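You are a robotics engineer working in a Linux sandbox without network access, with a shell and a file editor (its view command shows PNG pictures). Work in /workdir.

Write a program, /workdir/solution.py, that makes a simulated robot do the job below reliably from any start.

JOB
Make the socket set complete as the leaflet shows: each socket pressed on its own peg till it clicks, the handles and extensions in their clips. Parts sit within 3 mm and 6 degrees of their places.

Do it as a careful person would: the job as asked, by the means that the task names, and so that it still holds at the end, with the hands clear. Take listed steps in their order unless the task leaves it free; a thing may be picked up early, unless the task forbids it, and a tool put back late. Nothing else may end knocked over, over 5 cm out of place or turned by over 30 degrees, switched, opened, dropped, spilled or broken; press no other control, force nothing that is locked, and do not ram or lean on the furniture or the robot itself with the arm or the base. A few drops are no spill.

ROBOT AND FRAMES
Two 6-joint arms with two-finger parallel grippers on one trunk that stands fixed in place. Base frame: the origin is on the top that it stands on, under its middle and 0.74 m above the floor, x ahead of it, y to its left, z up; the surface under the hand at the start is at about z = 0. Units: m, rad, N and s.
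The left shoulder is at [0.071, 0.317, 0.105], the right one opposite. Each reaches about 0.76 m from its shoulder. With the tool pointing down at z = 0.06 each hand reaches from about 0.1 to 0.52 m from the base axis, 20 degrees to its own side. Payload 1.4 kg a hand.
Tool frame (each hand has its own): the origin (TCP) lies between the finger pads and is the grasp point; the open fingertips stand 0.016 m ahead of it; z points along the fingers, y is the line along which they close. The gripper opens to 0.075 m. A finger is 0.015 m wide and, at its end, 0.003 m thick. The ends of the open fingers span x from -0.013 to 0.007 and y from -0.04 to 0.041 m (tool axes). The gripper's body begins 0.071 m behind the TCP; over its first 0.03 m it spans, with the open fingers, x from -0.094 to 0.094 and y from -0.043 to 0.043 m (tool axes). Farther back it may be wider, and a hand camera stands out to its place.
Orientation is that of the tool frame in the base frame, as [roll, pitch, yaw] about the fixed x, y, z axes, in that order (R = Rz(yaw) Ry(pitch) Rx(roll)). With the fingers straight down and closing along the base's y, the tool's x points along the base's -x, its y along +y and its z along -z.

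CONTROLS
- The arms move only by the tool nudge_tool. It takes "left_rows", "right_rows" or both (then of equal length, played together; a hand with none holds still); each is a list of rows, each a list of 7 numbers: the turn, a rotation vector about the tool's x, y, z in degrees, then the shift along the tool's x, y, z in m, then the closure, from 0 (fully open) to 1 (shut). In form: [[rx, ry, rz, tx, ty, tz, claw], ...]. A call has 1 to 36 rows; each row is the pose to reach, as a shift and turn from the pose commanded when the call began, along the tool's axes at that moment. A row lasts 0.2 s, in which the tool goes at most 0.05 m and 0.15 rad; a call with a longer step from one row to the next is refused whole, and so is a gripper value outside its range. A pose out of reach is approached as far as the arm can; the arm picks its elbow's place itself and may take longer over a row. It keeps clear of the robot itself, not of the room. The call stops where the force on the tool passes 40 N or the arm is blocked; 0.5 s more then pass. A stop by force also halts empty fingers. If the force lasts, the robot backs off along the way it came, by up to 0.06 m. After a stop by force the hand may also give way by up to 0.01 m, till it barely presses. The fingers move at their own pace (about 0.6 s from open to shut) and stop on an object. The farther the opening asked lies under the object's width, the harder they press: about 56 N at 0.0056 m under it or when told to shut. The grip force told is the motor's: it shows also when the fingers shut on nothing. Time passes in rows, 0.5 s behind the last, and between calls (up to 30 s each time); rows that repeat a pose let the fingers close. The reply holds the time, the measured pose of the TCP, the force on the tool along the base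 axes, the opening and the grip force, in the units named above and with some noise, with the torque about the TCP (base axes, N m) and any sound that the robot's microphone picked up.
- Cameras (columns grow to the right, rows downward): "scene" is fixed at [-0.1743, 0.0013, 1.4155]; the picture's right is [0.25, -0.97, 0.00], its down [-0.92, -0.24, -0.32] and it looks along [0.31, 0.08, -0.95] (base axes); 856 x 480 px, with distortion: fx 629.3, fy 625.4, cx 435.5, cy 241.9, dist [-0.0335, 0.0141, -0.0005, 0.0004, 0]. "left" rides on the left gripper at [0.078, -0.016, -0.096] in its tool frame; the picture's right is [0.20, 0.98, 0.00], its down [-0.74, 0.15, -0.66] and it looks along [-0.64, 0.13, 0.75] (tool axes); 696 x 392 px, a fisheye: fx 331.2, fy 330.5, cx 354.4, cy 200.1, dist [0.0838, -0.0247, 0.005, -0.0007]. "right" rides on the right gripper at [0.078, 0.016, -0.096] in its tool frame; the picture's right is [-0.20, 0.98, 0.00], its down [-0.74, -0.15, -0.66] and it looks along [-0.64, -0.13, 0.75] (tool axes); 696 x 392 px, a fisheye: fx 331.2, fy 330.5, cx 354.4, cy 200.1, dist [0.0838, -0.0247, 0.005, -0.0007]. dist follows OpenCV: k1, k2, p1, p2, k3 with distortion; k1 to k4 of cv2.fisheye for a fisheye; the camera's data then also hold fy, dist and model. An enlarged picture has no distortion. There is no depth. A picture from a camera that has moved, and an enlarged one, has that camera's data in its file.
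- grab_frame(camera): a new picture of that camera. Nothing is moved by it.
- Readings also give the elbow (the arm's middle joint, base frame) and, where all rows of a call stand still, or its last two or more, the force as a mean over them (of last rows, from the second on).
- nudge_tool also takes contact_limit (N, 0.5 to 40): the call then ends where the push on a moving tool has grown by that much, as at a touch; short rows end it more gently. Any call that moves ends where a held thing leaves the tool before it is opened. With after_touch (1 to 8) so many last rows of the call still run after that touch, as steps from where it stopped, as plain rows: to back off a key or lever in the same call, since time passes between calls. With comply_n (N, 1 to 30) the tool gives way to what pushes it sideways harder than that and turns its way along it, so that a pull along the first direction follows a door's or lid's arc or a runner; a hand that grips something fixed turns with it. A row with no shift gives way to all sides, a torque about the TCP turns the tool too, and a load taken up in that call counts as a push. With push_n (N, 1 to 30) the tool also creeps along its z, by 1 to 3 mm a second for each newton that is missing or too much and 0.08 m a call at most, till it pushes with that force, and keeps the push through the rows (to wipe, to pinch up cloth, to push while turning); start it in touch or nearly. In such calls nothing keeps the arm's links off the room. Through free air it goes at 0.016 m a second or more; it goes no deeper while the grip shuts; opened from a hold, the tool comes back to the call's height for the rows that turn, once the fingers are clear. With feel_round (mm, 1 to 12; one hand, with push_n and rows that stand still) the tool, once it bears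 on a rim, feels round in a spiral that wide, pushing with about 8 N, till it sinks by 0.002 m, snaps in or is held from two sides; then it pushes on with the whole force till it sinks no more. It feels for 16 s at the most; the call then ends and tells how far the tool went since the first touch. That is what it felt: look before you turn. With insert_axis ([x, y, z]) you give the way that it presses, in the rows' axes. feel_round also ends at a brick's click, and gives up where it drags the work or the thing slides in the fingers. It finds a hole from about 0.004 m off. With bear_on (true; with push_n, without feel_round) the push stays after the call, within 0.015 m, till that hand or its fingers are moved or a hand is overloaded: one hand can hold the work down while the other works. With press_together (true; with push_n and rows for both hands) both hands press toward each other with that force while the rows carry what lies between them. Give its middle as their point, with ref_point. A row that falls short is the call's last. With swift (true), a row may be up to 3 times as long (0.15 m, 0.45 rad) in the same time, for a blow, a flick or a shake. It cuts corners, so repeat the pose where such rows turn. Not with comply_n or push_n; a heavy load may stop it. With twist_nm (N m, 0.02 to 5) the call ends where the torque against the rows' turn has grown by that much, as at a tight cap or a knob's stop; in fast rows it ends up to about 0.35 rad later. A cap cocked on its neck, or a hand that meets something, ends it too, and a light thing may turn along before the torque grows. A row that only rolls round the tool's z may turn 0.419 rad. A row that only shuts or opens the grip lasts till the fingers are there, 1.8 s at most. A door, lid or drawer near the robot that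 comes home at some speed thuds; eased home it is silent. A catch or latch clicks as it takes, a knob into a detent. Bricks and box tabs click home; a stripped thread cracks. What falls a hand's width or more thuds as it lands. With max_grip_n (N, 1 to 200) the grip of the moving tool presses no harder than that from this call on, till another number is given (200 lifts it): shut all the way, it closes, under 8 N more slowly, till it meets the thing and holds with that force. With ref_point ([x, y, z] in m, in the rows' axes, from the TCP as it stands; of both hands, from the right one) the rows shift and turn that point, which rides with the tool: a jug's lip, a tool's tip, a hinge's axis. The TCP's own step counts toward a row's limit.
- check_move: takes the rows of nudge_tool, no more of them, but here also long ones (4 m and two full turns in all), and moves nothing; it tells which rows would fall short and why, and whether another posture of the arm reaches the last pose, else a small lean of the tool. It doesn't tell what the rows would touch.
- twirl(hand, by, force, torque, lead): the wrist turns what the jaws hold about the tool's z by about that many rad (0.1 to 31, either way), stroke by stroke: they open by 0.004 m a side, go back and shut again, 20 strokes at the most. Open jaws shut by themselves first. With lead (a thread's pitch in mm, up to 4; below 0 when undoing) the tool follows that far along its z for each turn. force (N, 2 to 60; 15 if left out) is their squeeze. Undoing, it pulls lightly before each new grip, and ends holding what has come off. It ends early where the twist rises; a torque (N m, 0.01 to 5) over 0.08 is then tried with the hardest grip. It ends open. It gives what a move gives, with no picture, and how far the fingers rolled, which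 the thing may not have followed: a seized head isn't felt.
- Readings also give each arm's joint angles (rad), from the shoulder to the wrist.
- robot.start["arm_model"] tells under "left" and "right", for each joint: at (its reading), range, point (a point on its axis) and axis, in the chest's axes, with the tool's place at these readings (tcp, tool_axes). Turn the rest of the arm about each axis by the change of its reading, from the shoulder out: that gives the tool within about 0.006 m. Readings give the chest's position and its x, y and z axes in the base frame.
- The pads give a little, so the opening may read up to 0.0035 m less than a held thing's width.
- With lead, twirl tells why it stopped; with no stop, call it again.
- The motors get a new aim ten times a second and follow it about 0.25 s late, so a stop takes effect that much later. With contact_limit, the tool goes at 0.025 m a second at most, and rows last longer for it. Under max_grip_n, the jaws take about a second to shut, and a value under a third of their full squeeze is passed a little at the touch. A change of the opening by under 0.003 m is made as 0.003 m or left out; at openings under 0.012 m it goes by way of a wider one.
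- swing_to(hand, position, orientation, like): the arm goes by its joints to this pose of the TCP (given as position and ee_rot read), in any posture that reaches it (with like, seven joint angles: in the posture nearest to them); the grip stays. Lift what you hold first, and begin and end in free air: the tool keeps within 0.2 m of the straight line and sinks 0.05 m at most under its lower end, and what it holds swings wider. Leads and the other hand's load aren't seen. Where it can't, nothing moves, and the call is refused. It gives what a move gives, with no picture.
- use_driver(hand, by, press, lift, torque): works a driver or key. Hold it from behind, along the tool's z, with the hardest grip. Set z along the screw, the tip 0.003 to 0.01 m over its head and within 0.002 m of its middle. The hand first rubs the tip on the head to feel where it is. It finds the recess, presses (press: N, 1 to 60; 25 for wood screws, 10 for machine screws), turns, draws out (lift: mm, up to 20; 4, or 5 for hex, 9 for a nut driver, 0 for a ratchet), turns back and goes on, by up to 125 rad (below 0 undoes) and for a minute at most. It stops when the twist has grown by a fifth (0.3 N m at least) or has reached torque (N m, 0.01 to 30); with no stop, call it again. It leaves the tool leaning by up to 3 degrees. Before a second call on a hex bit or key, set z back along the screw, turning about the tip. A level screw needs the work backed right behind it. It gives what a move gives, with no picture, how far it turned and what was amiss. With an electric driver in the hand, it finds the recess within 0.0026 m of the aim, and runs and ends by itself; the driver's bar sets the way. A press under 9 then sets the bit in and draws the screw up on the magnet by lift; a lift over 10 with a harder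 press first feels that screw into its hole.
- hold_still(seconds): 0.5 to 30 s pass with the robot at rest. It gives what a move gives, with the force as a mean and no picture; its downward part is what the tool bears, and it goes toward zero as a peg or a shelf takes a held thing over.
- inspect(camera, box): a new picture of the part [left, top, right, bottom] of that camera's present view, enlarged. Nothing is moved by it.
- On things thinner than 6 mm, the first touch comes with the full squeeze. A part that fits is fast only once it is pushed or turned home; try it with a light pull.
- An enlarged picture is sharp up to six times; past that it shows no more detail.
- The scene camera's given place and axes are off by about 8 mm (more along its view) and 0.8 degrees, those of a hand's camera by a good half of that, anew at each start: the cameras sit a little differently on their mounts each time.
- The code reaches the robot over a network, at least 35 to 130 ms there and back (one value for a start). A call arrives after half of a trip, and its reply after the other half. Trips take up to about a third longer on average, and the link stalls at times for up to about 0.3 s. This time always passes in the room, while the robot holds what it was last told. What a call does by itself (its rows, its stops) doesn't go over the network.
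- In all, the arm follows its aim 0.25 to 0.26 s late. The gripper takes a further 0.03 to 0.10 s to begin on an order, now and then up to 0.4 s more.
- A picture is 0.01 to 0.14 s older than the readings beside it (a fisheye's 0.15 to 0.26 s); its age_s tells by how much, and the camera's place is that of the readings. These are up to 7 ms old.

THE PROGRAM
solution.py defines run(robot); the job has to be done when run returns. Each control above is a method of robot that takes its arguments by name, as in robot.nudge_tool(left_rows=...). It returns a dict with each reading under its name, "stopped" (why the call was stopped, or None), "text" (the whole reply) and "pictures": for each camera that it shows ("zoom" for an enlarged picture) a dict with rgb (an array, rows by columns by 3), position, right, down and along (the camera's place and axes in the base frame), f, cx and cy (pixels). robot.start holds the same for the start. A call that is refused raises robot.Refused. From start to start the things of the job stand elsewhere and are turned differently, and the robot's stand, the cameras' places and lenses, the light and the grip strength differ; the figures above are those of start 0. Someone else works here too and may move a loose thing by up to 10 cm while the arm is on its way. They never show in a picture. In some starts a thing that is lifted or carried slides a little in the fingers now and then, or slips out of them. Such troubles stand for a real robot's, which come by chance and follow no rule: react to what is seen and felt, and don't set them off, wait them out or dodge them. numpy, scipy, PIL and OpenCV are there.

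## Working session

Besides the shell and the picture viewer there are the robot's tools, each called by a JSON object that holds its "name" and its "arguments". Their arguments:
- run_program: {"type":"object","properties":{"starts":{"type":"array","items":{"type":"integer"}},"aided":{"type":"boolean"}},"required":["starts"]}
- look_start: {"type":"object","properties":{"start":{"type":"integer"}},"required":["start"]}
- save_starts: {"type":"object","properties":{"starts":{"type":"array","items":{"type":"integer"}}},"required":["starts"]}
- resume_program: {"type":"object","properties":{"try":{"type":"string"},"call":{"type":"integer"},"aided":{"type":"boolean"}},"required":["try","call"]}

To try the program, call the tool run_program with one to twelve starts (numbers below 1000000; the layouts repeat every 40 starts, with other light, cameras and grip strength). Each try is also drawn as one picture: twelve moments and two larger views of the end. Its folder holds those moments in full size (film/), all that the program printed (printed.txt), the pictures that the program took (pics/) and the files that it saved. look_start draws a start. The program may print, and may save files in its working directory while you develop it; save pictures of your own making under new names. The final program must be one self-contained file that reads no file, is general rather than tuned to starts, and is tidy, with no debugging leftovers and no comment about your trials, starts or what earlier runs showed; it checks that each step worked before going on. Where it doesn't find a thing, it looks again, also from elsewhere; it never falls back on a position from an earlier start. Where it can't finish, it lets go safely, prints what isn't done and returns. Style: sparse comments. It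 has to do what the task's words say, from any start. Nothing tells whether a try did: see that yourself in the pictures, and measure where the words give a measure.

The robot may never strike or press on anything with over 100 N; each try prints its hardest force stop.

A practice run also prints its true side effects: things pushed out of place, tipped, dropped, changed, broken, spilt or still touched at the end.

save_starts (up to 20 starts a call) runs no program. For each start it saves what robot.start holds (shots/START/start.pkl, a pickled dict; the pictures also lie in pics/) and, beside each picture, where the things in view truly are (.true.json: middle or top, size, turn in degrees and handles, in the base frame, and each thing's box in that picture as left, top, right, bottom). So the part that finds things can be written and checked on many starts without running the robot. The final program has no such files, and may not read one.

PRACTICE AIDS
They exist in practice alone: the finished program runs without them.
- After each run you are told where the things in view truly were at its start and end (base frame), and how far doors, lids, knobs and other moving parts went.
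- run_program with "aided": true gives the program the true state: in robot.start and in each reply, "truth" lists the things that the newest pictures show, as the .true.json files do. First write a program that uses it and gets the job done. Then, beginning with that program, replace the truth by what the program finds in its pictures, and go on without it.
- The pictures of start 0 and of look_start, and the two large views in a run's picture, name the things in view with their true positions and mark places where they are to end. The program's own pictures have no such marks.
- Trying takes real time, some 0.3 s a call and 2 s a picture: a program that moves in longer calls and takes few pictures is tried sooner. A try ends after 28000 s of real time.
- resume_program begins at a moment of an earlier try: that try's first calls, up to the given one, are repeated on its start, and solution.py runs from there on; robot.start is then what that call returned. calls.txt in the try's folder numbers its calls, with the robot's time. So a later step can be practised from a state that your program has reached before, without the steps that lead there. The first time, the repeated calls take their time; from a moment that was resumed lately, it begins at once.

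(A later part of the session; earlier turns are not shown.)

```bash
cd /workdir && cat src/e_arm.py src/f_world.py
```

```text
# ---------------------------------------------------------------- an arm

FULL_OPENING = 75 * MM


class Arm:
    """Moves one arm in true poses, making up for its friction and for the errors of its readings."""
    FRICTION = np.array([9, 15, 16, 12, 12, 13]) * 1e-3
    STIFFNESS = np.array([60, 60, 45, 14, 14, 14])
    PLAY = np.array([3.2, 1.4, 1.1, 2.6, 3.6, 6.2]) * 1e-3
    # Spread of the errors: twist of the base, joint offsets, twist of the camera's mount.
    SPREAD = np.array([25, 25, 8, 20, 20, 25, 5, 20, 20, 70, 30, 60, 2, 2, 7, 6, 6, 6]) * 1e-3
    REPEATABILITY = np.array([0.5, 0.5, 0.5, 2.7, 2.7, 2.7]) * 1e-3

    def __init__(self, robot, hand):
        self.robot, self.hand, self.reply = robot, hand, robot.start
        self.side = 1 if hand == 'left' else -1
        model = robot.start['arm_model'][hand]
        self.read_base = shift(np.add([*model['point'][0][:2], model['point'][1][2]], robot.start['chest position']))
        self.read_mount = inv(self.read_pose()) @ camera_pose(robot.start['pictures'][hand])
        self.lens = View(robot.start['pictures'][hand])
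        self.gain = np.ones(3, np.float32)
        self.errors = np.zeros(len(self.SPREAD))
        self.sightings = []
        self.refused = []
        self.aim, self.aim_known = self.joints, False
        self.edges = np.array([-self.FRICTION, self.FRICTION])
        self.opening = FULL_OPENING
        self.held = None
        self.hold = None
        self.width = 0.0
        self.clicked = False

    def reading(self, name):
        return self.reply[f'{self.hand}_{name}']

    def read_pose(self):
        T = shift(self.reading('position'))
        T[:3, :3] = Rotation.from_euler('xyz', self.reading('ee_rot')).as_matrix()
        return T

    @property
    def joints(self):
        return inverse(inv(self.read_base) @ self.read_pose())

    @property
    def base(self):
        return self.read_base @ untwist(self.errors[:6])

    @property
    def mount(self):
        return self.read_mount @ untwist(self.errors[12:])

    @property
    def pose(self):
        return self.pose_for(self.with_play(self.joints))

    @property
    def parking(self):
        return inverse(downward([0.16, 0, 0.05], 0, 0.06)) - self.errors[6:12]

    def with_play(self, q):
        return q + self.PLAY * np.tanh((q - self.aim) / 0.003)

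    def pose_for(self, q):
        return self.base @ forward(q + self.errors[6:12])

    def joints_for(self, T):
        return inverse(inv(self.base) @ T) - self.errors[6:12]

    def reaches(self, T, room=0.05):
        q = self.joints_for(T)
        return np.minimum(joint_room(q), joint_room(q + self.errors[6:12])) > room

    # -- seeing

    def look(self, box=None):
        if box is None:
            view = View(self.robot.grab_frame(camera=self.hand)['pictures'][self.hand])
        else:
            view = View(self.robot.inspect(camera=self.hand, box=[int(b) for b in box])['pictures']['zoom'])
        view.joints = self.with_play(inverse(inv(self.read_base) @ view.read_pose @ inv(self.read_mount)))
        view.opening = self.reading('gripper_width')
        return self.place_view(view)

    def place_view(self, view):
        view.tool = self.pose_for(view.joints)
        view.pose = view.tool @ self.mount
        view.gain = self.gain
        view.codes = np.where(hand_cover(view), -1, colour_codes(view.smooth(0.6)))
        return view

    def calibrate(self, q, camera, information):
        """Adds a measured camera pose and fits the arm's errors to all of them."""
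        covariance = inv(information + np.eye(6)) + np.diag(self.REPEATABILITY ** 2)
        self.sightings.append((q, camera, np.linalg.cholesky(inv(covariance)).T))
        joints, cameras, weights = map(np.array, zip(*self.sightings))

        def misses(e):
            tools = self.read_base @ untwist(e[:6]) @ forward(joints + e[6:12])
            miss = twist(inv(tools) @ cameras @ inv(self.read_mount @ untwist(e[12:])))
            return np.r_[(weights @ miss[..., None]).ravel(), e / self.SPREAD]

        self.errors = least_squares(misses, self.errors, loss='huber', f_scale=2.5, x_scale=self.SPREAD).x

    # -- moving

    def resync(self, rise=0.0):
        """Commands an absolute pose, for use in free air when the commanded pose is not known."""
        T = shift(Z * rise) @ self.read_pose()
        self.reply = self.robot.swing_to(hand=self.hand, position=T[:3, 3].tolist(), like=self.reading('joint angles'),
                                         orientation=Rotation.from_matrix(T[:3, :3]).as_euler('xyz').tolist())
        self.aim, self.aim_known = inverse(inv(self.read_base) @ T), not self.reply['stopped']

    def nudge(self, rows, **options):
        self.reply = self.robot.nudge_tool(**{f'{self.hand}_rows': np.asarray(rows, float).tolist()}, **options)
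        self.clicked |= any('snap' in line or 'click' in line for line in self.reply['text'].splitlines() if 'heard' in line)
        if self.held and self.reading('gripper_width') < self.width - 4 * MM or 'left the tool' in (self.reply['stopped'] or ''):
            self.aim, self.aim_known = self.joints, False
            part, self.held = self.held, None
            if part:
                part.pose = self.pose @ self.hold
                part.lose(fallen=True)
            raise Trouble(f'something slipped out of the {self.hand} hand')

    def send(self, aims, opening=None, **options):
        """Plays joint aims as rows, split so that no row and no call is too long."""
        self.opening = self.opening if opening is None else opening
        rows = [self.aim]
        for aim in np.clip(aims, LOWEST + 0.002, HIGHEST - 0.002):
            step = twist(inv(forward(rows[-1])) @ forward(aim))
            count = int(max(norm(step[:3]) / 0.04, norm(step[3:]) / 0.125)) + 1
            rows.extend(np.linspace(rows[-1], aim, count + 1)[1:])
        for first in range(1, len(rows), 36):
            chunk = np.array(rows[first:first + 36])
            moves = twist(inv(forward(self.aim)) @ forward(chunk))
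            table = np.c_[moves[:, 3:] / DEG, moves[:, :3], np.full(len(chunk), 1 - self.opening / FULL_OPENING)]
            self.nudge(table, **options)
            self.aim = chunk[-1]
            if 'body' in (self.reply['stopped'] or ''):
                ahead = min(abs(chunk - self.joints).max(1).argmin() + 1, len(chunk) - 1)
                self.refused += [chunk[ahead]]
            if self.reply['stopped'] or abs(self.joints - self.aim).max() > 0.15:
                self.aim, self.aim_known = self.joints, False
                raise Trouble(f'the {self.hand} arm stopped: {self.reply["stopped"] or "short of its aim"}')

    def yielding(self, q, point, force):
        """How far the joints give way to a force on a point of the tool."""
        frames = joint_frames(q)
        point = at(frames[-1], point)
        torques = [frame[:3, :3] @ axis @ np.cross(point - frame[:3, 3], force) for frame, axis in zip(frames, AXES)]
        return np.array(torques) / self.STIFFNESS

    def sag(self, q):
        if self.held is None:
            return np.zeros(6)
        return self.yielding(q, at(self.hold, Z * self.held.balance), -Z * self.held.weight)

    def follow(self, path, opening=None, learn=True, **options):
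        """Leads each joint by its friction and its load, so that the arm itself passes through the path."""
        aims, rest, lead = [], self.with_play(self.joints), np.zeros(6)
        ahead = self.aim - rest + self.sag(rest)
        for q in path:
            moving = abs(q - rest) > 0.002
            lead = np.where(moving, np.sign(q - rest), lead)
            rest = np.where(moving, q, rest)
            ahead = np.where(lead, np.where(lead > 0, self.edges[1], self.edges[0]) + lead * self.PLAY, ahead)
            aims.append(rest + ahead - self.sag(q))
        self.send(aims + aims[-1:], opening, **options)
        if learn:
            lag = np.clip(rest + lead * self.PLAY - self.joints, -0.02, 0.02)
            self.edges += 0.5 * lag * np.array([lead < 0, lead > 0])

    def line(self, goal, step=0.015, opening=None, **options):
        """Moves the tool along a straight line."""
        start = self.pose
        move = twist(inv(start) @ goal)
        count = int(max(norm(move[:3]) / step, norm(move[3:]) / 0.08)) + 1
        parts = np.r_[np.arange(1, count), count - 0.3, count] / count
        path = self.joints_for(start @ untwist(np.outer(parts, move)))
        if np.isnan(path).any() or joint_room(path[-1]) < 0:
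            raise Trouble(f'a pose is out of reach for the {self.hand} arm')
        self.follow(path, opening, **options)

    def settle(self, goal, point, tolerance, tries=5):
        """Repeats the move until a point of the tool is near enough to where the goal has it."""
        for _ in range(tries):
            self.line(goal)
            miss = at(self.pose, point) - at(goal, point)
            note('     in', miss / MM)
            if norm(miss * [1, 1, 0.6]) < tolerance:
                break

    def swing(self, waypoints, opening=None):
        """Moves joint by joint through the waypoints."""
        path = [self.joints]
        for q in waypoints:
            span = max(abs(q - path[-1]).max() / 0.08, norm((forward(q) - forward(path[-1]))[:3, 3]) / 0.03)
            count = int(span) + 1
            path.extend(path[-1] + np.outer(np.r_[np.arange(1, count), count - 0.3, count] / count, q - path[-1]))
        self.follow(path[1:], opening)

    def push(self, aim, point, force):
        """Presses a point of the tool straight down, by aiming past where the arm rests."""
        try:
            self.send([aim + self.yielding(self.joints, point, -Z * force)] * 2)
        except Trouble:
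            self.resync()
            if self.held is None:
                raise

    def relax(self, aim):
        self.send([aim] * 2)

    def set_opening(self, opening):
        self.send([self.aim] * 3, opening)


# ---------------------------------------------------------------- clearance and routes

def hand_spheres(opening):
    """The gripper as rows of x, y, z and radius in the tool's frame."""
    rows = []
    for z in (16, 10, 4, -2, -10, -20, -30, -42, -54):
        back = np.interp(z, [-54, -49, -39, -20, 1, 16], [-97, -80, -60, -40, -20, -6])
        thick = np.interp(z, [-54, -30, -10, 16], [22, 14, 7, 3])
        for x in np.linspace(back, 7, int((7 - back) / (7 if z > -15 else 16)) + 2):
            rows += [(x, side * (opening / 2 / MM + y), z, 0) for side in (-1, 1) for y in (0, thick)]
    rows += [(x, y, -78, 16) for x in np.linspace(-86, 0, 6) for y in np.linspace(-34, 34, 5)]
    rows += [(x, y, -108, 21) for x in (30, 58, 86) for y in (-18, 18)]
    rows += [(-44, 0, z, 32) for z in (-110, -140, -170)]
    return np.array(rows) * MM


def silhouette(view, solids, grow):
    """The pixels that convex solids, given by their points, cover."""
    mask = np.zeros(view.size[::-1], np.uint8)
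    for points in solids:
        cv2.fillConvexPoly(mask, cv2.convexHull(np.clip(view.project(points), -5e3, 5e3).astype(np.int32)), 1)
    return cv2.dilate(mask, np.ones((2 * grow + 1,) * 2, np.uint8)) > 0


def hand_cover(view):
    """The pixels of a hand camera's view that its own fingers cover, and the picture's border."""
    points = hand_spheres(view.opening)[:, :3]
    solids = [points[(side * points[:, 1] > 0) & (points[:, 2] > low) & (points[:, 2] < high)]
              for side in (-1, 1) for low, high in ((-0.021, 0.02), (-0.06, -0.019))]
    solids.append(grid([-0.09, 0.007], np.linspace(-0.045, 0.045, 5), [-0.064, -0.075]))
    mask = silhouette(view, [apply(view.tool, solid) for solid in solids], 4)
    return np.pad(mask[3:-3, 3:-3], 3, constant_values=True)


def part_solids(part, pose):
    """The part as short cylinders."""
    return [apply(pose, on_side(range(0, 360, 30), r, z)) for z0, z1, r, _ in part.sections
            for ends in [np.linspace(z0, z1, int((z1 - z0) / 0.04) + 2)] for z in zip(ends, ends[1:])]


def part_surface(part):
    return np.array([(r * np.cos(a), r * np.sin(a), z) for z0, z1, r, _ in part.sections
                     for z, a in grid(np.linspace(z0, z1, int((z1 - z0) / 0.015) + 2), np.arange(8) * np.pi / 4)])


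# Spheres of the links as joint frame, x, y, z and radius.
LINK_SPHERES = ([(1, 0, 0, z, 40) for z in range(120, 240, 36)] + [(2, 0, 0, 0, 50), (2, -48, 0, 0, 46)]
                + [(2, -60, 0, z, 36) for z in range(40, 220, 42)]
                + [(3, 0, 0, 0, 44), (3, 0, 0, 74, 38), (3, -38, 0, 74, 40), (3, -72, 0, 74, 40)])
BODY_SPHERES = ([(0, 0, 0, z, 62) for z in (-90, -50)] + [(1, 0, y, 0, 41) for y in (-30, 0, 30)]
                + [(1, 0, 0, z, 51) for z in range(30, 240, 25)])
LINK_RADII = np.array([row[4] for row in LINK_SPHERES]) * MM


def link_centres(arm, q):
    frames = [arm.base @ frame for frame in joint_frames(q + arm.errors[6:12])[:4]]
    return np.stack([at(frames[j], np.array(p) * MM) for j, *p, _ in LINK_SPHERES], -2)


def gaps(points, centres, radii):
    """Distance from each point to the nearest of the spheres."""
    squares = (points ** 2).sum(-1)[..., None] + (centres ** 2).sum(-1)[:, None] - 2 * points @ centres.swapaxes(1, 2)
    return (np.sqrt(np.maximum(squares, 0)) - radii).min(-1)


def body_slack(q, spheres, side):
    """Room between the hand and its own shoulder and upper arm, as the robot's own guard reckons it."""
    spheres = np.vstack([spheres[spheres[:, 0] < 0.025], np.array([[70, -16 * side, z, r] for z, r in ((-110, 14), (-155, 34))]) * MM])
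    frames = joint_frames(q)
    body = np.stack([at(frames[j], np.array(p) * MM) for j, *p, _ in BODY_SPHERES], 1)
    return (gaps(apply(frames[-1], spheres[:, :3]), body, np.array(BODY_SPHERES)[:, 4] * MM) - spheres[:, 3]).min(1)


@dataclass
class Obstacle:
    """A box, or a cylinder about z, given by its middle's pose and half sizes, and the room to leave around it."""
    pose: np.ndarray
    half: np.ndarray
    room: float

    def distance(self, points):
        local = abs((points - self.pose[:3, 3]) @ self.pose[:3, :3])
        if len(self.half) == 2:
            local = np.stack([np.hypot(local[..., 0], local[..., 1]), local[..., 2]], -1)
        beyond = local - self.half
        return norm(np.maximum(beyond, 0), axis=-1) + np.minimum(beyond.max(-1), 0) - self.room


def part_obstacles(part, pose, room):
    return [Obstacle(pose @ shift(Z * (z0 + z1) / 2), np.array([r, (z1 - z0) / 2]), room)
            for z0, z1, r, _ in part.sections]


TABLE_HALF_WIDTH = 0.615
PARKED_HAND = np.array([(x, 0, z) for x in (-0.06, 0, 0.06) for z in (-0.02, -0.09)])


class World:
    """What is known to stand where."""

    def __init__(self, arms):
        self.arms = arms
        self.parts = make_parts()
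        self.holder = None
        self.table_middle = None
        self.leaflet = None

    def home(self, part):
        return self.holder @ part.home

    @property
    def pole(self):
        return np.mean([(a.base @ inv(a.read_base))[:3, 3] for a in self.arms], 0) * [1, 1, 0]

    def fixtures(self):
        """Tall things, which the whole arm has to avoid."""
        foot, width = self.holder @ shift(Y * (HOLDER_HALF[1] - 0.01)), 0.7
        if self.leaflet is not None:
            foot, width = self.leaflet, LEAFLET_SIZE[0]
        sheet = foot @ about(X, LEAFLET_LEAN) @ shift([0, LEAFLET_SIZE[1] / 2, -0.08])
        wall = shift([0, self.table_middle[1] - TABLE_HALF_WIDTH - 1, 0])
        return [Obstacle(sheet, np.r_[width / 2, LEAFLET_SIZE[1] / 2, 0.08], 0.01),
                Obstacle(shift(self.pole), np.array([0.05, 0.06]), 0.0),
                Obstacle(shift(self.pole) @ about(Y, -0.18), np.array([0.038, 1.0]), 0.0), Obstacle(wall, np.array([3.0, 1.0, 3.0]), 0.0)]

    def obstacles(self, without=()):
        """Low things, which only the hand can meet."""
        floor = 0 if all(part.pose is not None for part in self.parts) else TALLEST
        found = [Obstacle(shift(Z * (floor - 1)), np.ones(3), -4 * MM),
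                 Obstacle(self.holder @ shift(Z * PLATE / 2), np.r_[HOLDER_HALF, PLATE / 2], -2 * MM)]
        for a in self.arms:
            foot = shift(a.base[:3, 3] * [1, 1, 0])
            found += [Obstacle(foot, np.array([0.042, 0.1]), 0.0), Obstacle(foot, np.array([0.037, 0.102, 0.003]), -4 * MM)]
        for part in self.parts:
            if part.pose is not None and part not in without:
                found += part_obstacles(part, part.pose, 0.0 if part.seated else 2 * MM)
            found += [Obstacle(self.holder @ shift(middle), half, 0.0) for middle, half in part.mounts]
        return found

    def slack(self, arm, q, opening, without=(), carrying=None):
        """Least distance from the arm at each of the joint poses q to anything else, up to 0.05 m."""
        spheres = hand_spheres(opening)
        if carrying:
            part, hold = carrying
            spheres = np.vstack([spheres, np.pad(apply(hold, part_surface(part)), ((0, 0), (0, 1)))])
        tools = arm.pose_for(q)
        points, radii = apply(tools, spheres[:, :3]), spheres[:, 3]
        least = np.full(len(q), 0.05)
        fixtures = self.fixtures()
        obstacles = fixtures + self.obstacles(without)
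        for group in (spheres[:, 2] < -0.025, spheres[:, 2] >= -0.025):
            some, sizes = points[:, group], radii[group]
            middles = some.mean(1)
            extent = (norm(some[0] - middles[0], axis=1) + sizes).max()
            for obstacle in obstacles:
                near = obstacle.distance(middles) - extent < least
                if near.any():
                    least[near] = np.minimum(least[near], (obstacle.distance(some[near]) - sizes).min(1))
        links = link_centres(arm, q)
        for fixture in fixtures:
            least = np.minimum(least, (fixture.distance(links) - LINK_RADII).min(1))
        outer = (radii > 0) | (np.arange(len(radii)) % 7 == 0)
        mine, sizes = points[:, outer], radii[outer]
        least = np.minimum(least, body_slack(q, spheres[outer], arm.side))
        other = next(a for a in self.arms if a is not arm)
        theirs = np.vstack([link_centres(other, other.parking), apply(other.pose_for(other.parking), PARKED_HAND)])
        mine, sizes = np.concatenate([mine, links], 1), np.r_[sizes, LINK_RADII]
        least = np.minimum(least, (gaps(mine, theirs[None], 0.065) - sizes).min(1))
        for refused in arm.refused:
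            least[abs(q - refused).max(1) < 0.15] = -0.01
        return least

    def free_spots(self, without=()):
        """Points of the table on which nothing is known to stand."""
        spots = grid(np.arange(-0.03, 0.66, 0.004), self.table_middle[1] + np.arange(-0.6, 0.6, 0.004), [0])
        free = (abs(apply(inv(self.holder), spots)[:, :2]) > HOLDER_HALF).any(1)
        free &= (abs(apply(inv(self.leaflet), spots)[:, :2] - [0, 0.09]) > [LEAFLET_SIZE[0] / 2, 0.09]).any(1)
        for part in self.parts:
            if part.pose is not None and not part.seated and part not in without:
                for thing in part_obstacles(part, part.pose, 6 * MM):
                    free &= thing.distance(spots + Z * thing.pose[2, 3]) > 0
        return spots[free]

    def hidden(self, eyes, points):
        """Whether the leaflet lies between each eye and each point."""
        if self.leaflet is None:
            return np.zeros((len(eyes), len(points)), bool)
        to_sheet = inv(self.leaflet @ about(X, LEAFLET_LEAN))
        a, b = apply(to_sheet, eyes)[:, None], apply(to_sheet, points)[None]
        crossing = a + (b - a) * (a[..., 2:] / (a[..., 2:] - b[..., 2:] + 1e-9))
        return (a[..., 2] * b[..., 2] < 0) & (abs(crossing[..., 0]) < LEAFLET_SIZE[0] / 2)

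    def route(self, arm, goal, opening, rng, margin=0.018):
        """Joint waypoints to the goal that keep clear of everything."""
        start = arm.joints
        extra = dict(without=[arm.held], carrying=(arm.held, arm.hold)) if arm.held else {}

        def slack(q):
            return self.slack(arm, q, max(opening, arm.opening), **extra)

        ends = slack(np.array([start, goal]))

        def clear(a, b):
            q = np.linspace(a, b, int(abs(b - a).max() / 0.06) + 2)
            tools = arm.pose_for(q)[:, :3, 3]
            need = margin
            for end, room in zip((start, goal), ends):
                need = np.minimum(need, room - 0.002 + 0.2 * norm(tools - arm.pose_for(end)[:3, 3], axis=1))
            return bool((slack(q) > need).all())

        if clear(start, goal):
            return [goal]
        for rise in (0.02, 0.04, 0.065, 0.1):
            a, b = (q - np.eye(6)[1] * rise / norm(forward(q)[:2, 3]) for q in (start, goal))
            if min(joint_room(a), joint_room(b)) > 0.03 and clear(a, b) and clear(start, a) and clear(b, goal):
                return [a, b, goal]
        vias = start + np.clip(rng.uniform(-0.3, 1.3, (500, 1)), 0, 1) * (goal - start)
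        vias[:, 1:5] += rng.random((500, 1)) * (arm.parking - vias)[:, 1:5]
        vias += rng.normal(0, 1, (500, 6)) * rng.uniform(0.02, 0.4, (500, 1))
        vias = vias[(joint_room(vias) > 0.05) & (abs(vias[:, 1:4].sum(1) - np.pi) < 0.9)]
        vias = vias[slack(vias) > margin]
        vias = vias[np.argsort(norm(vias - start, axis=1) + norm(vias - goal, axis=1))]
        outward, inward = [], []
        for via in vias:
            first, last = clear(start, via), clear(via, goal)
            if first and last:
                return [via, goal]
            outward += [via] * first
            inward += [via] * last
            pairs = [(via, q) for q in inward[-6:]] * first + [(q, via) for q in outward[-6:]] * last
            for pair in pairs:
                if clear(*pair):
                    return [*pair, goal]
        if margin > 0.008:
            return self.route(arm, goal, opening, rng, 0.6 * margin)
        raise Trouble(f'no clear route for the {arm.hand} arm')
```

```bash
cd /workdir && cat src/g_plan.py src/h_look.py src/i_job.py
```

```text
# ---------------------------------------------------------------- grasps

TIP = 16 * MM
HOVER = 40 * MM
LEAST_MERIT = 0.0


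def raised(T, height):
    return shift(np.multiply.outer(height, Z)) @ T


@dataclass
class Grasp:
    hold: np.ndarray  # the part's pose in the tool's frame
    width: float
    cost: float


def grasps_for(part):
    found = []
    if isinstance(part, Tool):
        for along, flip, tilt, roll in grid(part.grips, [0, np.pi], np.array([0, 15, 28]) * DEG, np.array([0, -12, 12]) * DEG):
            radius = part.radius_at(along)
            beyond = at(part.rest, Z * along)[2] - 6 * MM * tilt - abs(roll) * (radius + 6 * MM) - 0.5 * MM
            tool = (about(Z, roll) @ shift(Z * along) @ about(Y, -np.pi / 2) @ about(Z, flip)
                    @ shift(Z * min(beyond, 11 * MM)) @ about(Y, -tilt) @ shift(-Z * TIP))
            in_view = any(-0.035 < at(inv(tool), Z * corners[0, 0])[0] < 0.07 for _, corners in part.borders)
            found.append(Grasp(inv(tool), 2 * radius, 12 * abs(roll) + 3 * abs(tilt - 15 * DEG) + 3 * (not in_view)))
        return found
    narrow = part.top_radius < part.sections[0][2]
    for lean in np.array([-24, -12, 0, 10, 20, 30, 40]) * DEG:
        along = part.length - (13 if narrow and not part.deep else 17) * MM
        tool = shift(Z * along) @ about(Y, np.pi - lean) @ shift([-6 * MM * min(lean, 0), 0, -TIP])
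        found.append(Grasp(inv(tool), 2 * part.top_radius, 4 * abs(lean - 15 * DEG)))
    return found


def approaches(world, arm, part, pose, grasps, spare):
    """For each grasp, the merit and the pose of the best tool pose for the part at this place."""
    spins = np.arange(36 if isinstance(part, Socket) else 1) * 10 * DEG
    tools = (pose @ about(Z, spins))[None] @ inv(np.array([grasp.hold for grasp in grasps]))[:, None]
    merits = np.full(tools.shape[:2], -np.inf)
    possible = (tools[..., 2, 2] < -0.5) & arm.reaches(raised(tools, -4 * MM)) & arm.reaches(raised(tools, HOVER))
    widths = np.array([grasp.width for grasp in grasps])
    for width in set(widths[possible.any(1)]):
        chosen = possible & (widths == width)[:, None]
        q = arm.joints_for(raised(tools[chosen], np.array([[0], [0.012], [0.025], [HOVER]])))
        slack = world.slack(arm, q.reshape(-1, 6), width + spare, without=[part]).reshape(4, -1).min(0)
        strain = (2 * abs(q[0, :, 4]) + 0.7 * q[0, :, 5] ** 2 + 10 * np.maximum(0.2 - joint_room(q).min(0), 0))
        merits[chosen] = np.where(slack > 1.5 * MM, 6 + np.minimum(slack, 9 * MM) / MM - strain, -np.inf)
    best = merits.argmax(1)
    return merits[np.arange(len(best)), best], tools[np.arange(len(best)), best]


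@dataclass
class Leg:
    """One carry of a part by one arm."""
    merit: float
    arm: Arm = None
    grasp: Grasp = None
    source: np.ndarray = None
    target: np.ndarray = None
    rest: np.ndarray = None  # the part's pose at the end, if that is not its home


TAKING_SPARE = 13 * MM
LEAVING_SPARE = 7 * MM


def best_leg(grasps, sources, targets, rest=None):
    legs = [Leg(-np.inf)]
    for arm in sources:
        merits = np.minimum(sources[arm][0], targets[arm][0]) - [grasp.cost for grasp in grasps]
        k = merits.argmax()
        legs.append(Leg(merits[k], arm, grasps[k], sources[arm][1][k], targets[arm][1][k], rest))
    return max(legs, key=lambda leg: leg.merit)


def resting_places(world, part, rng, count):
    """Free poses on the table where the part can be set down for a new grip."""
    x, y, yaw = rng.uniform([0.11, -0.45, -np.pi], [0.45, 0.45, np.pi], (1500, 3)).T
    poses = shift(np.c_[x, y + world.table_middle[1], 0 * x]) @ about(Z, yaw) @ shift(
        -at(part.rest, Z * part.length / 2) * [1, 1, 0]) @ part.rest
    axis = apply(poses, np.outer(np.linspace(0, part.length, 6), Z))
    things = world.fixtures() + world.obstacles([part])[1:]
    room = np.min([thing.distance(axis).min(1) for thing in things], 0) - part.radius
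    reach = np.array([norm(axis.mean(1) - arm.base[:3, 3], axis=1) for arm in world.arms])
    needed = np.argmin([norm(at(T, Z * part.length / 2) - [arm.base[:3, 3] for arm in world.arms], axis=1)
                        for T in (part.pose, world.home(part))], 1)
    awkward = abs(reach[needed] - 0.32).max(0) + np.maximum(0.06 - room, 0) * 2 + 0.04 * rng.random(len(x))
    return poses[room > 0.02][np.argsort(awkward[room > 0.02])[:count]]


def plan_leg(world, part, rng):
    """The next carry: to the part's home if one grasp can do that, else to a place from where one can."""
    grasps = grasps_for(part)

    def options(pose, spare):
        return {arm: approaches(world, arm, part, pose, grasps, spare) for arm in world.arms}

    sources, homes = options(part.pose, TAKING_SPARE), options(world.home(part), LEAVING_SPARE)
    best = best_leg(grasps, sources, homes)
    merit = best.merit
    if merit < 6 and best_leg(grasps, sources, sources).merit > merit + 3:
        for tried, pose in enumerate(resting_places(world, part, rng, 40)):
            there = options(pose, TAKING_SPARE)
            leg = best_leg(grasps, sources, there, pose)
            total = min(leg.merit, best_leg(grasps, there, homes).merit) - 3
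            if total > merit:
                best, merit = leg, total
            if merit > 7 - 0.25 * tried:
                break
    if merit == -np.inf:
        raise Trouble(f'no way to carry the {part.name} home')
    return best


# ---------------------------------------------------------------- looking around

class Lookout:
    """Chooses views, keeps the arms calibrated and finds things."""

    def __init__(self, robot):
        self.robot = robot
        self.arms = [Arm(robot, 'left'), Arm(robot, 'right')]
        self.world = World(self.arms)
        self.rng = np.random.default_rng(0)
        self.views = []

    def travel(self, arm, goal, opening=None):
        opening = arm.opening if opening is None else opening
        for other in self.arms:
            if other is not arm and abs(other.joints - other.parking).max() > 0.1:
                other.swing(self.world.route(other, other.parking, other.opening, self.rng))
                other.aim_known = False
        if not arm.aim_known:
            arm.resync()
        arm.swing(self.world.route(arm, goal, opening, self.rng), opening)

    def draw_in(self):
        for arm in self.arms:
            arm.resync(rise=0.01)
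            goal = arm.parking
            arm.swing([np.r_[arm.joints[0], goal[1:5], arm.joints[5]], goal], opening=5 * MM)

    def view_choices(self, arm, points, count=2500):
        """Random joint poses, and how well each of them shows each point."""
        r, bearing, z, yaw, tilt = self.rng.uniform([0.11, -1.9, 0.115, -1.8, -0.15], [0.45, 1.9, 0.19, 1.8, 0.5], (count, 5)).T
        places = arm.base[:3, 3] * [1, 1, 0] + np.c_[r * np.cos(bearing), r * np.sin(bearing), z]
        tools = downward(places, bearing + yaw, tilt) @ about(X, self.rng.normal(0, 0.1, count))
        tools = tools[arm.reaches(tools, 0.08) & (places[:, 0] > 0.09)]
        tools = tools[self.world.slack(arm, arm.joints_for(tools), 5 * MM) > 0.02]
        local = apply(inv(tools @ arm.mount), points)
        rays = at(tools, arm.mount[:3, 3])[:, None] - points
        distance, slant = norm(rays, axis=-1), np.arccos(unit(rays)[..., 2])
        pixels = arm.lens.image_of(local)
        tip = arm.lens.image_of(at(inv(arm.mount), Z * 0.016))
        behind_fingers = pixels[..., 1] > tip[1] - 25 + 0.5 * np.maximum(abs(pixels[..., 0] - tip[0]) - 30, 0)
        visible = arm.lens.inside(pixels, 18) & ~behind_fingers & ~self.world.hidden(at(tools, arm.mount[:3, 3]), points)
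        quality = visible * np.clip((0.42 - distance) / 0.17, 0, 1)
        return arm.joints_for(tools), quality * np.clip(np.minimum(slant - 0.2, 1.1 - slant) / 0.2, 0, 1)

    def tour(self, arm, stops):
        """Visits the joint poses, nearest first, and yields a picture from each."""
        stops = list(stops)
        while stops:
            stop = stops.pop(np.argmin([norm((q - arm.joints) * [2, 1, 1, 1, 1, 1]) for q in stops]))
            self.travel(arm, stop, 5 * MM)
            view = arm.look()
            self.views.append((arm, view))
            yield view

    def fit_holder(self, arm, view, start, loose):
        poses = {part: view.tool @ arm.hold if part is arm.held else part.pose for part in self.world.parts}
        solids = [solid for part, pose in poses.items() if pose is not None for solid in part_solids(part, pose)]
        spread, reaches = ((0.03, 0.1), (20, 12, 8, 5, 3, 2, 2)) if loose else ((0.003, 0.012), (8, 5, 3, 2))
        fit = fit_edges(view, lambda T: holder_edges(self.world.parts, at(inv(T), view.eye)), start, view.tool,
                        np.repeat(spread, 3), reaches, silhouette(view, solids, 3) | (view.codes < 0))
        note('   holder', loose, fit.inliers, fit.share, (inv(view.tool) @ fit.pose @ inv(self.world.holder) @ view.tool)[:3, 3] / MM)
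        return fit if fit.inliers > (300 if loose else 60) and fit.share > 0.45 else None

    def sight_holder(self, arm, view, search=False):
        """Corrects the view's pose by the holder's print, and the arm's calibration with it."""
        world = self.world
        start = search_holder(view, world.parts, world.holder, 0.07, 10 * DEG)[1] if search else world.holder
        fit = self.fit_holder(arm, view, start, search)
        if fit is None:
            return False
        view.pose = world.holder @ inv(fit.pose) @ view.pose
        view.tool = view.pose @ inv(arm.mount)
        arm.calibrate(view.joints, view.pose, fit.information)
        return True

    def find_holder(self):
        world = self.world
        view = View(self.robot.grab_frame(camera='scene')['pictures']['scene'])
        score, world.holder = search_holder(view, world.parts, shift(X * 0.3) @ about(Z, -np.pi / 2), 0.36, 20 * DEG)
        world.table_middle = world.holder[:3, 3]

    def calibrate(self, arm, count=10):
        spots = apply(self.world.holder, grid(np.linspace(-0.16, 0.16, 7), np.linspace(-0.085, 0.085, 4), [0]))
        for batch in (1, 2, count - 3):
            joints, quality = self.view_choices(arm, spots)
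            shown = quality.mean(1)
            keep = shown > (0.55 if batch > 1 else 0.8) * shown.max()
            joints, shown = joints[keep], shown[keep]
            taken = [q for q, _, _ in arm.sightings]
            stops = []
            for _ in range(batch):
                novelty = np.min([norm((joints - q) * [1, 1.5, 1.5, 2, 2, 0.8], axis=1) for q in taken + stops] or [shown], 0)
                stops.append(joints[novelty.argmax()])
            for view in self.tour(arm, stops):
                _ = self.sight_holder(arm, view, search=len(arm.sightings) < 4) or self.sight_holder(arm, view, search=True)

    def scan(self, spots):
        """Takes views that together show each spot from more than one side."""
        cells = np.unique(np.round(spots / 0.03), axis=0) * 0.03 + Z * 0.02
        need = np.full(len(cells), 2.0)
        views = []
        for arm in sorted(self.arms, key=lambda a: -abs(a.joints - a.parking).max()):
            own = cells[:, 1] * arm.side > -0.05
            if need[own].sum() < 3:
                continue
            joints, quality = self.view_choices(arm, cells)
            stops = []
            while len(joints):
                gain = np.minimum(quality, need)[:, own].sum(1)
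                best = gain.argmax()
                if gain[best] < min(6, 0.12 * len(cells)):
                    break
                stops.append(joints[best])
                need = np.maximum(need - quality[best], 0)
                quality[norm(joints - joints[best], axis=1) < 0.5] = 0
            for view in self.tour(arm, stops):
                self.sight_holder(arm, view)
                views.append(view)
        return views

    def survey(self):
        world = self.world
        world.leaflet = search_leaflet([view for _, view in self.views], world.holder)
        spots = world.free_spots()
        self.scan(spots[(abs(spots[:, :2] - [0.295, world.table_middle[1]]) < [0.255, 0.54]).all(1)])
        for arm in self.arms:
            arm.gain = white_balance([view for a, view in self.views if a is arm], world.holder)
        views = [arm.place_view(view) for arm, view in self.views]
        for part in sorted(world.parts, key=lambda p: (-p.length, -p.radius)):
            self.identify(part, views, world.free_spots())

    def identify(self, part, views, spots):
        found = locate(part, views, spots, part.fallen, count=2) if len(spots) else []
        note('  identify', part.name, [f[0] * 10 for f in found])
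        part.pose = found[0][1] if found and found[0][0] > 0.45 else None
        return part.pose is not None

    def find(self, part):
        """Looks for a part in widening circles."""
        views = []
        for radius in (0.13, 0.26, 2.0):
            spots = self.world.free_spots()
            if part.last_seen is not None:
                spots = spots[norm((spots - part.last_seen)[:, :2], axis=1) < radius + part.length / 3]
            views += self.scan(spots)
            if self.identify(part, views, spots):
                return
        raise Trouble(f'the {part.name} is not to be found')


# ---------------------------------------------------------------- the job

def aligned(actual, wanted, along):
    """The smallest motion that brings a part's axis, and the point so far along it, to where they are wanted."""
    swing = np.cross(actual[:3, 2], wanted[:3, 2])
    return shift(at(wanted, Z * along)) @ turn(swing) @ shift(-at(actual, Z * along))


class Job(Lookout):
    def spot(self, part, view):
        """Corrects the part's pose from a close view."""
        score, pose = polish(part, part.pose, [view], strict=False)
        ends = 1.0
        if isinstance(part, Tool):
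            ends, pose = slide_along(part, pose, view)
        note('spot', part.name, score, ends, (pose - part.pose)[:3, 3] / MM)
        if score < 0.3 or ends < 0.2:
            part.lose()
            raise Trouble(f'the {part.name} is no longer where it was')
        part.pose = pose

    def pick(self, part, leg):
        arm, grip = leg.arm, inv(part.pose) @ leg.source
        self.travel(arm, arm.joints_for(raised(leg.source, HOVER)), leg.grasp.width + TAKING_SPARE)
        self.spot(part, arm.look())
        arm.settle(raised(part.pose @ grip, 10 * MM), Z * TIP, 2 * MM, 3)
        arm.line(part.pose @ grip, learn=False)
        arm.set_opening(0)
        width = arm.reading('gripper_width')
        hold = inv(arm.pose) @ part.pose
        note('  width', arm.hand, (width - leg.grasp.width) / MM, (inv(leg.grasp.hold) @ hold)[:3, 3] / MM, twist(leg.grasp.hold)[3:] / DEG)
        if abs(width + 1.2 * MM - leg.grasp.width) > 4 * MM:
            part.lose()
            raise Trouble(f'missed the {part.name}')
        centred = hold.copy()
        centred[1, 2:] = 0, 0
        arm.held, arm.width = part, width
        arm.hold = aligned(hold, centred, at(inv(hold), Z * TIP)[2]) @ hold
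        arm.line(raised(arm.pose, HOVER))

    def measure_hold(self, arm):
        part = arm.held
        if isinstance(part, Tool):
            return
        pixels = arm.lens.image_of(apply(inv(arm.mount) @ arm.hold, part_surface(part)))
        view = arm.look(np.r_[np.maximum(pixels.min(0) - 15, 0), np.minimum(pixels.max(0) + 15, arm.lens.size)])
        fit = fit_part(part, view, view.tool @ arm.hold, view.tool @ shift(Z * 0.008), [3 * MM, 1.5 * MM, 2 * MM, 0.01, 0.012, 0.01])
        hold = inv(view.tool) @ fit.pose
        note('  hold', fit.inliers, fit.share, twist(hold @ inv(arm.hold))[3:] / DEG, (hold - arm.hold)[:3, 3] / MM)
        arm.hold = hold

    def sight_part(self, arm):
        """The held part's pose, by sight of the holder."""
        view = arm.look()
        self.sight_holder(arm, view)
        compare(self, arm.held, view.tool @ arm.hold)
        return view.tool @ arm.hold

    def line_up(self, arm):
        """Brings the held part just over its mount; gives the tool's pose with the part at home."""
        part = arm.held
        home = self.world.home(part)
        self.measure_hold(arm)
        arm.line(raised(aligned(arm.pose @ arm.hold, home, part.datum) @ arm.pose, part.clearance + 5 * MM))
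        goal = aligned(self.sight_part(arm), home, part.datum) @ arm.pose
        arm.settle(raised(goal, part.clearance), at(arm.hold, Z * part.datum), 1.2 * MM, 6)
        return goal

    def press(self, arm, goal):
        """Pushes down ever harder until the part clicks home."""
        point = at(arm.hold, Z * arm.held.datum)
        aim = arm.aim
        for force in (10, 18, 25):
            if arm.clicked:
                break
            arm.push(aim, point, force)
            note('  push', force, (at(arm.pose, point) - at(goal, point)) / MM, arm.reading('ft_force'))
        arm.relax(aim)
        return arm.clicked

    def release(self, arm, spare):
        arm.set_opening(arm.reading('gripper_width') + spare + 1.5 * MM)
        arm.held = None
        arm.line(raised(arm.pose, HOVER))

    def seat(self, part, leg):
        arm = leg.arm
        self.travel(arm, arm.joints_for(raised(leg.target, HOVER)))
        for attempt in range(3):
            goal = self.line_up(arm)
            arm.clicked = False
            arm.line(goal, step=0.004, learn=False)
            point = at(arm.hold, Z * arm.held.datum)
            note('  down', (at(arm.pose, point) - at(goal, point)) / MM, arm.reading('ft_force'))
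            ok = self.press(arm, goal)
            self.sight_part(arm)
            if ok:
                break
            arm.line(raised(goal, HOVER))
        else:
            raise Trouble(f'the {part.name} does not click home')
        part.pose, part.seated = self.world.home(part), True
        self.release(arm, LEAVING_SPARE)
        arm.look()
        compare(self, part, part.pose)

    def set_down(self, part, leg):
        arm = leg.arm
        self.travel(arm, arm.joints_for(raised(leg.target, HOVER)))
        self.measure_hold(arm)
        goal = aligned(arm.pose @ arm.hold, leg.rest, part.length / 2) @ arm.pose
        arm.settle(raised(goal, 8 * MM), Z * TIP, 3 * MM, 2)
        arm.line(raised(goal, -2.5 * MM), learn=False)
        part.pose = leg.rest
        self.release(arm, TAKING_SPARE)
```

```bash
cd /workdir && cat dev/dbg.py dev/x1.py dev/logs.py tmp/m7.py tmp/ed.py mk.sh dev/run_survey.py; ls runs | tail -20
```

```text
import pickle,time,traceback,os,re
LOG=[];SHOW=False;NOTES=open('notes.txt','w');CALLS=[0]
def note(*a,show=False):
    s=' '.join(x if isinstance(x,str) else str(np.round(np.asarray(x,float),2 if np.ndim(x)==0 else 1).tolist()) for x in a)
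    NOTES.write(f'{CALLS[0]} {s}\n');NOTES.flush()
    if show: print(s)
class Counted:
    def __init__(s,r): s._r=r
    def __getattr__(s,k):
        v=getattr(s._r,k)
        if k in('start','Refused'): return v
        def f(**kw):
            CALLS[0]+=1;r=v(**kw)
            t=r['text'];heard=[l for l in t.split('\n') if not re.match('(left_|right_|time|chest|truth|\\s*$)',l) and 'stops so far' not in l and 'joints allow' not in l]
            if 'truth' in r: TRUTH[:]=r['truth']
            if heard and k not in('grab_frame','inspect'): note('    TEXT',k,' | '.join(heard)[:600])
            return r
        return f
_look=Arm.look
def _l(self,box=None):
    v=_look(self,box)
    LOG.append(dict(call=CALLS[0],hand=self.hand,png=cv2.imencode('.png',v.rgb)[1],lens=v.lens,pose=v.pose,tool=v.tool,joints=v.joints,gain=v.gain,opening=v.opening,
        held=self.held and self.held.name,hold=self.hold,zoom=box is not None,holder=JOB[0].world.holder if JOB else None,parts={p.name:(p.pose,p.seated) for p in JOB[0].world.parts} if JOB else None))
    return v
Arm.look=_l
JOB=[];TRUTH=[];MOVES=[]
_send=Arm.send
def _s(self,aims,opening=None,**o):
    a0,q0=self.aim.copy(),self.joints
    try: _send(self,aims,opening,**o)
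    finally: MOVES.append(dict(call=CALLS[0],hand=self.hand,a0=a0,q0=q0,a=self.aim.copy(),q=self.joints,F=self.reading('ft_force'),M=self.reading('ft_torque'),held=self.held and self.held.name,hold=self.hold,base=self.read_base,edges=self.edges.copy(),sag=self.sag(self.joints)))
Arm.send=_s
def checkpoint(job,name):
    r=job.robot;job.robot=None;V=job.views;job.views=[]
    st=dict(arms=[{k:v for k,v in a.__dict__.items() if k not in('robot','reply','lens','held')}|dict(lens=dict(a.lens.__dict__,rgb=None),held=a.held and a.held.name) for a in job.arms],
        world={k:v for k,v in job.world.__dict__.items() if k not in('arms','parts')},parts={p.name:(p.pose,p.seated) for p in job.world.parts},calls=CALLS[0])
    job.robot=r;job.views=V;pickle.dump(st,open(f'ck_{CALLS[0]}.pkl','wb'));note('CHECKPOINT',name,str(CALLS[0]))
def restore(robot,path):
    st=pickle.load(open(path,'rb'));job=Job.__new__(Job);job.robot=robot;job.arms=[];job.rng=np.random.default_rng(1);job.views=[]
    for d in st['arms']:
        a=Arm.__new__(Arm);a.__dict__.update(d);l=View.__new__(View);l.__dict__.update(d['lens']);a.lens=l;a.clicked=False;a.aim_known=False;a.__dict__.setdefault('edges',np.array([-Arm.FRICTION,Arm.FRICTION]));a.robot=robot;a.reply=robot.start;job.arms.append(a)
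    job.world=World(job.arms);job.world.__dict__.update(st['world']);CALLS[0]=st['calls']
    for p in job.world.parts:
        p.pose,p.seated=st['parts'][p.name]
        for a in job.arms:
            if a.held==p.name: a.held=p
    JOB[:]=[job];return job
def save(): pickle.dump(LOG,open('log.pkl','wb'));pickle.dump(MOVES,open('moves.pkl','wb'))

def true_of(part):
    return next((t for t in TRUTH if t['name'] in(part.name,part.name.replace(' socket','-banded socket'))),None)
def compare(job,part,pose):
    t=true_of(part);H=next((t for t in TRUTH if 'holder' in t['name']),None)
    if H: compare.H=shift(np.array(H['centre'])*[1,1,0])@about(Z,H['yaw']*DEG)
    c=Z*part.length/2;mine=at(inv(job.world.holder)@pose,c)-at(part.home,c)
    if t and hasattr(compare,'H'): note('   VS est',mine/MM,'true',(at(inv(compare.H),t['centre'])-at(part.home,c))/MM,'tilt',t['tilt'],'yaw',t['yaw'])
    else: note('   VS est',mine/MM)
def run(robot):
    t=time.time();robot=Counted(robot)
    try:
        job=restore(robot,'/workdir/runs/022_start73/ck_113.pkl');w=job.world
        for k,part in enumerate(w.parts[16:]):
            for _ in range(3):
                if part.seated: break
                if part.pose is None: job.find(part)
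                leg=plan_leg(w,part,job.rng)
                try:
                    job.pick(part,leg)
                    if leg.rest is not None: job.set_down(part,leg);continue
                    job.seat(part,leg)
                except Trouble as e:
                    note(str(e))
                    if leg.arm.held: leg.rest,leg.target=part.pose,leg.source;job.set_down(part,leg);break
            checkpoint(job,part.name)
    except Exception: print(traceback.format_exc()[-500:])
    save();print('real',time.time()-t)
import sys;sys.path[:0]=['/workdir/dev']
from data import *
def logviews(M,run,first=0,calls=None):
    out=[]
    for d in pickle.load(open(f'/workdir/runs/{run}/log.pkl','rb')):
        if d['call']<first or (calls and d['call'] not in calls): continue
        v=M.View.__new__(M.View);v.__dict__.update(d);v.rgb=cv2.imdecode(d['png'],1);v.size=np.array(v.rgb.shape[1::-1])
        v.codes=np.where(M.hand_cover(v),-1,M.colour_codes(v.smooth(0.6)));out.append(v)
    return out
def part(M,name): return next(p for p in M.make_parts() if p.name==name)
def sheet(ims,cols,w,h=None):
    h=h or w;o=[]
    for im in ims:
        s=min(w/im.shape[1],h/im.shape[0]);im=cv2.resize(im,None,fx=s,fy=s,interpolation=cv2.INTER_AREA if s<1 else cv2.INTER_CUBIC)[:h,:w];o.append(np.pad(im,((0,h-im.shape[0]),(0,w-im.shape[1]),(0,0))))
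    o+=[o[0]*0]*(-len(o)%cols);cv2.imwrite('/workdir/tmp/a.png',np.vstack([np.hstack(o[i:i+cols]) for i in range(0,len(o),cols)])[...,::-1])
def dots(im,px,col,r=1):
    for p in px: cv2.circle(im,(int(p[0]*16),int(p[1]*16)),int(r*16),col,-1,cv2.LINE_AA,4)
import sys;sys.path[:0]=['/workdir/dev']
from logs import *
M=load();from _all import *
run=sys.argv[1];calls=[int(c) for c in sys.argv[2].split(',')];name=sys.argv[3] if len(sys.argv)>3 else None
ims=[]
for v in logviews(M,run,calls=calls):
    im=np.where((v.codes<0)[...,None],v.rgb//2+np.uint8([0,50,0]),v.rgb)
    if v.held:
        p=part(M,v.held);T=v.tool@v.hold;dots(im,v.project(apply(T,part_edges(p,T,v)[0])),(255,0,255),1)
    elif name:
        p=part(M,name);T=v.parts[name][0];dots(im,v.project(apply(T,part_edges(p,T,v)[0])),(255,0,255),.7)
    cv2.putText(im,str(v.call),(5,25),0,.8,(255,255,0),2);ims.append(im)
sheet(ims,min(2,len(ims)),696,400)
def sub(f,a,b):
    f='/workdir/src/'+f if '/' not in f else f
    s=open(f).read();assert a in s,(f,a);open(f,'w').write(s.replace(a,b))
def cut(f,a,b,new):
    f='/workdir/src/'+f;s=open(f).read();i=s.index(a);j=s.index(b,i) if b else len(s);open(f,'w').write(s[:i]+new+s[j:])
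#!/bin/bash
cd /workdir; cat src/*.py "$@" > solution.py; python -m pyflakes solution.py 2>/dev/null; python -c "import ast;ast.parse(open('solution.py').read())"
def run(robot):
    import pickle,time
    t=time.time()
    L=Lookout(robot);L.draw_in();L.find_holder()
    try:
        for a in L.arms: L.calibrate(a)
        L.survey()
    except Trouble as e: print(e)
    out=[]
    for a,v in L.views:
        a.place_view(v);out.append(dict(hand=a.hand,rgb=v.rgb,lens=v.lens,pose=v.pose,tool=v.tool,joints=v.joints))
    pickle.dump(dict(views=out,holder=L.world.holder,leaflet=L.world.leaflet,errors=[a.errors for a in L.arms],sight=[a.sightings for a in L.arms],mounts=[a.mount for a in L.arms]),open('log.pkl','wb'))
    print('real',time.time()-t)
016_start40
016_start46
016_start52
016_start62
016_start69
016_start73
017_start73
018_start73
019_start73
020_start73
021_start73
022_start73
023_start73
024_start73
025_start73
026_start73
027_start73
028_start73
029_start73
030_start73
```

View /workdir/start0/pics/000_scene.png

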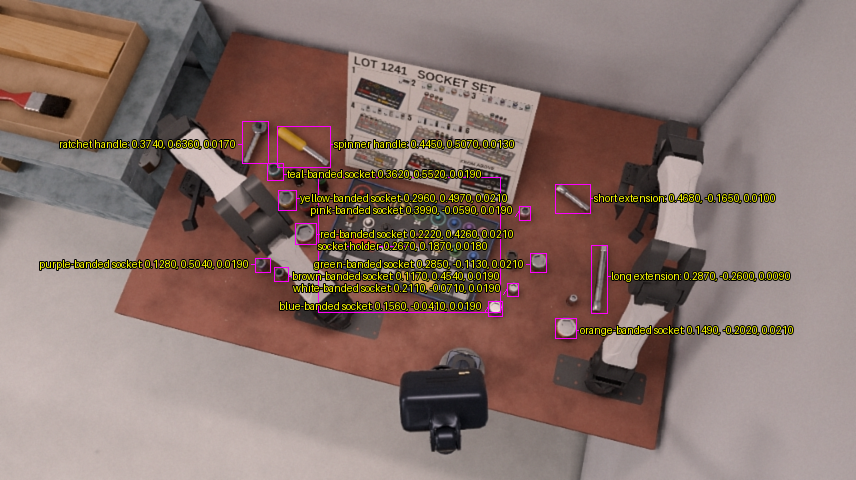

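```bash
cd /workdir && ls runs/030_start73 runs/029_start73 | head -40; cat runs/028_start73/notes.txt | grep -v ' in \[\|holder' | cut -c1-220 | head -70
```

```text
runs/029_start73:
calls.txt
film
film.png
log.pkl
moves.pkl
notes.txt
pics
printed.txt
solution.py

runs/030_start73:
calls.txt
ck_156.pkl
ck_200.pkl
ck_251.pkl
ck_285.pkl
film
film.png
log.pkl
moves.pkl
notes.txt
pics
printed.txt
solution.py
116 spot ratchet handle 0.78 0.77 [2.1, -2.0, 0.0]
119   ends 0.62 [0.7, 0.0, -0.0]
120   width left -0.6 [-1.3, 0.7, 1.4] [109.6, 0.0, -142.8]
121     TEXT nudge_tool stopped in row 6 (left hand): the held thing left the tool; the commanded pose is now the measured one
```

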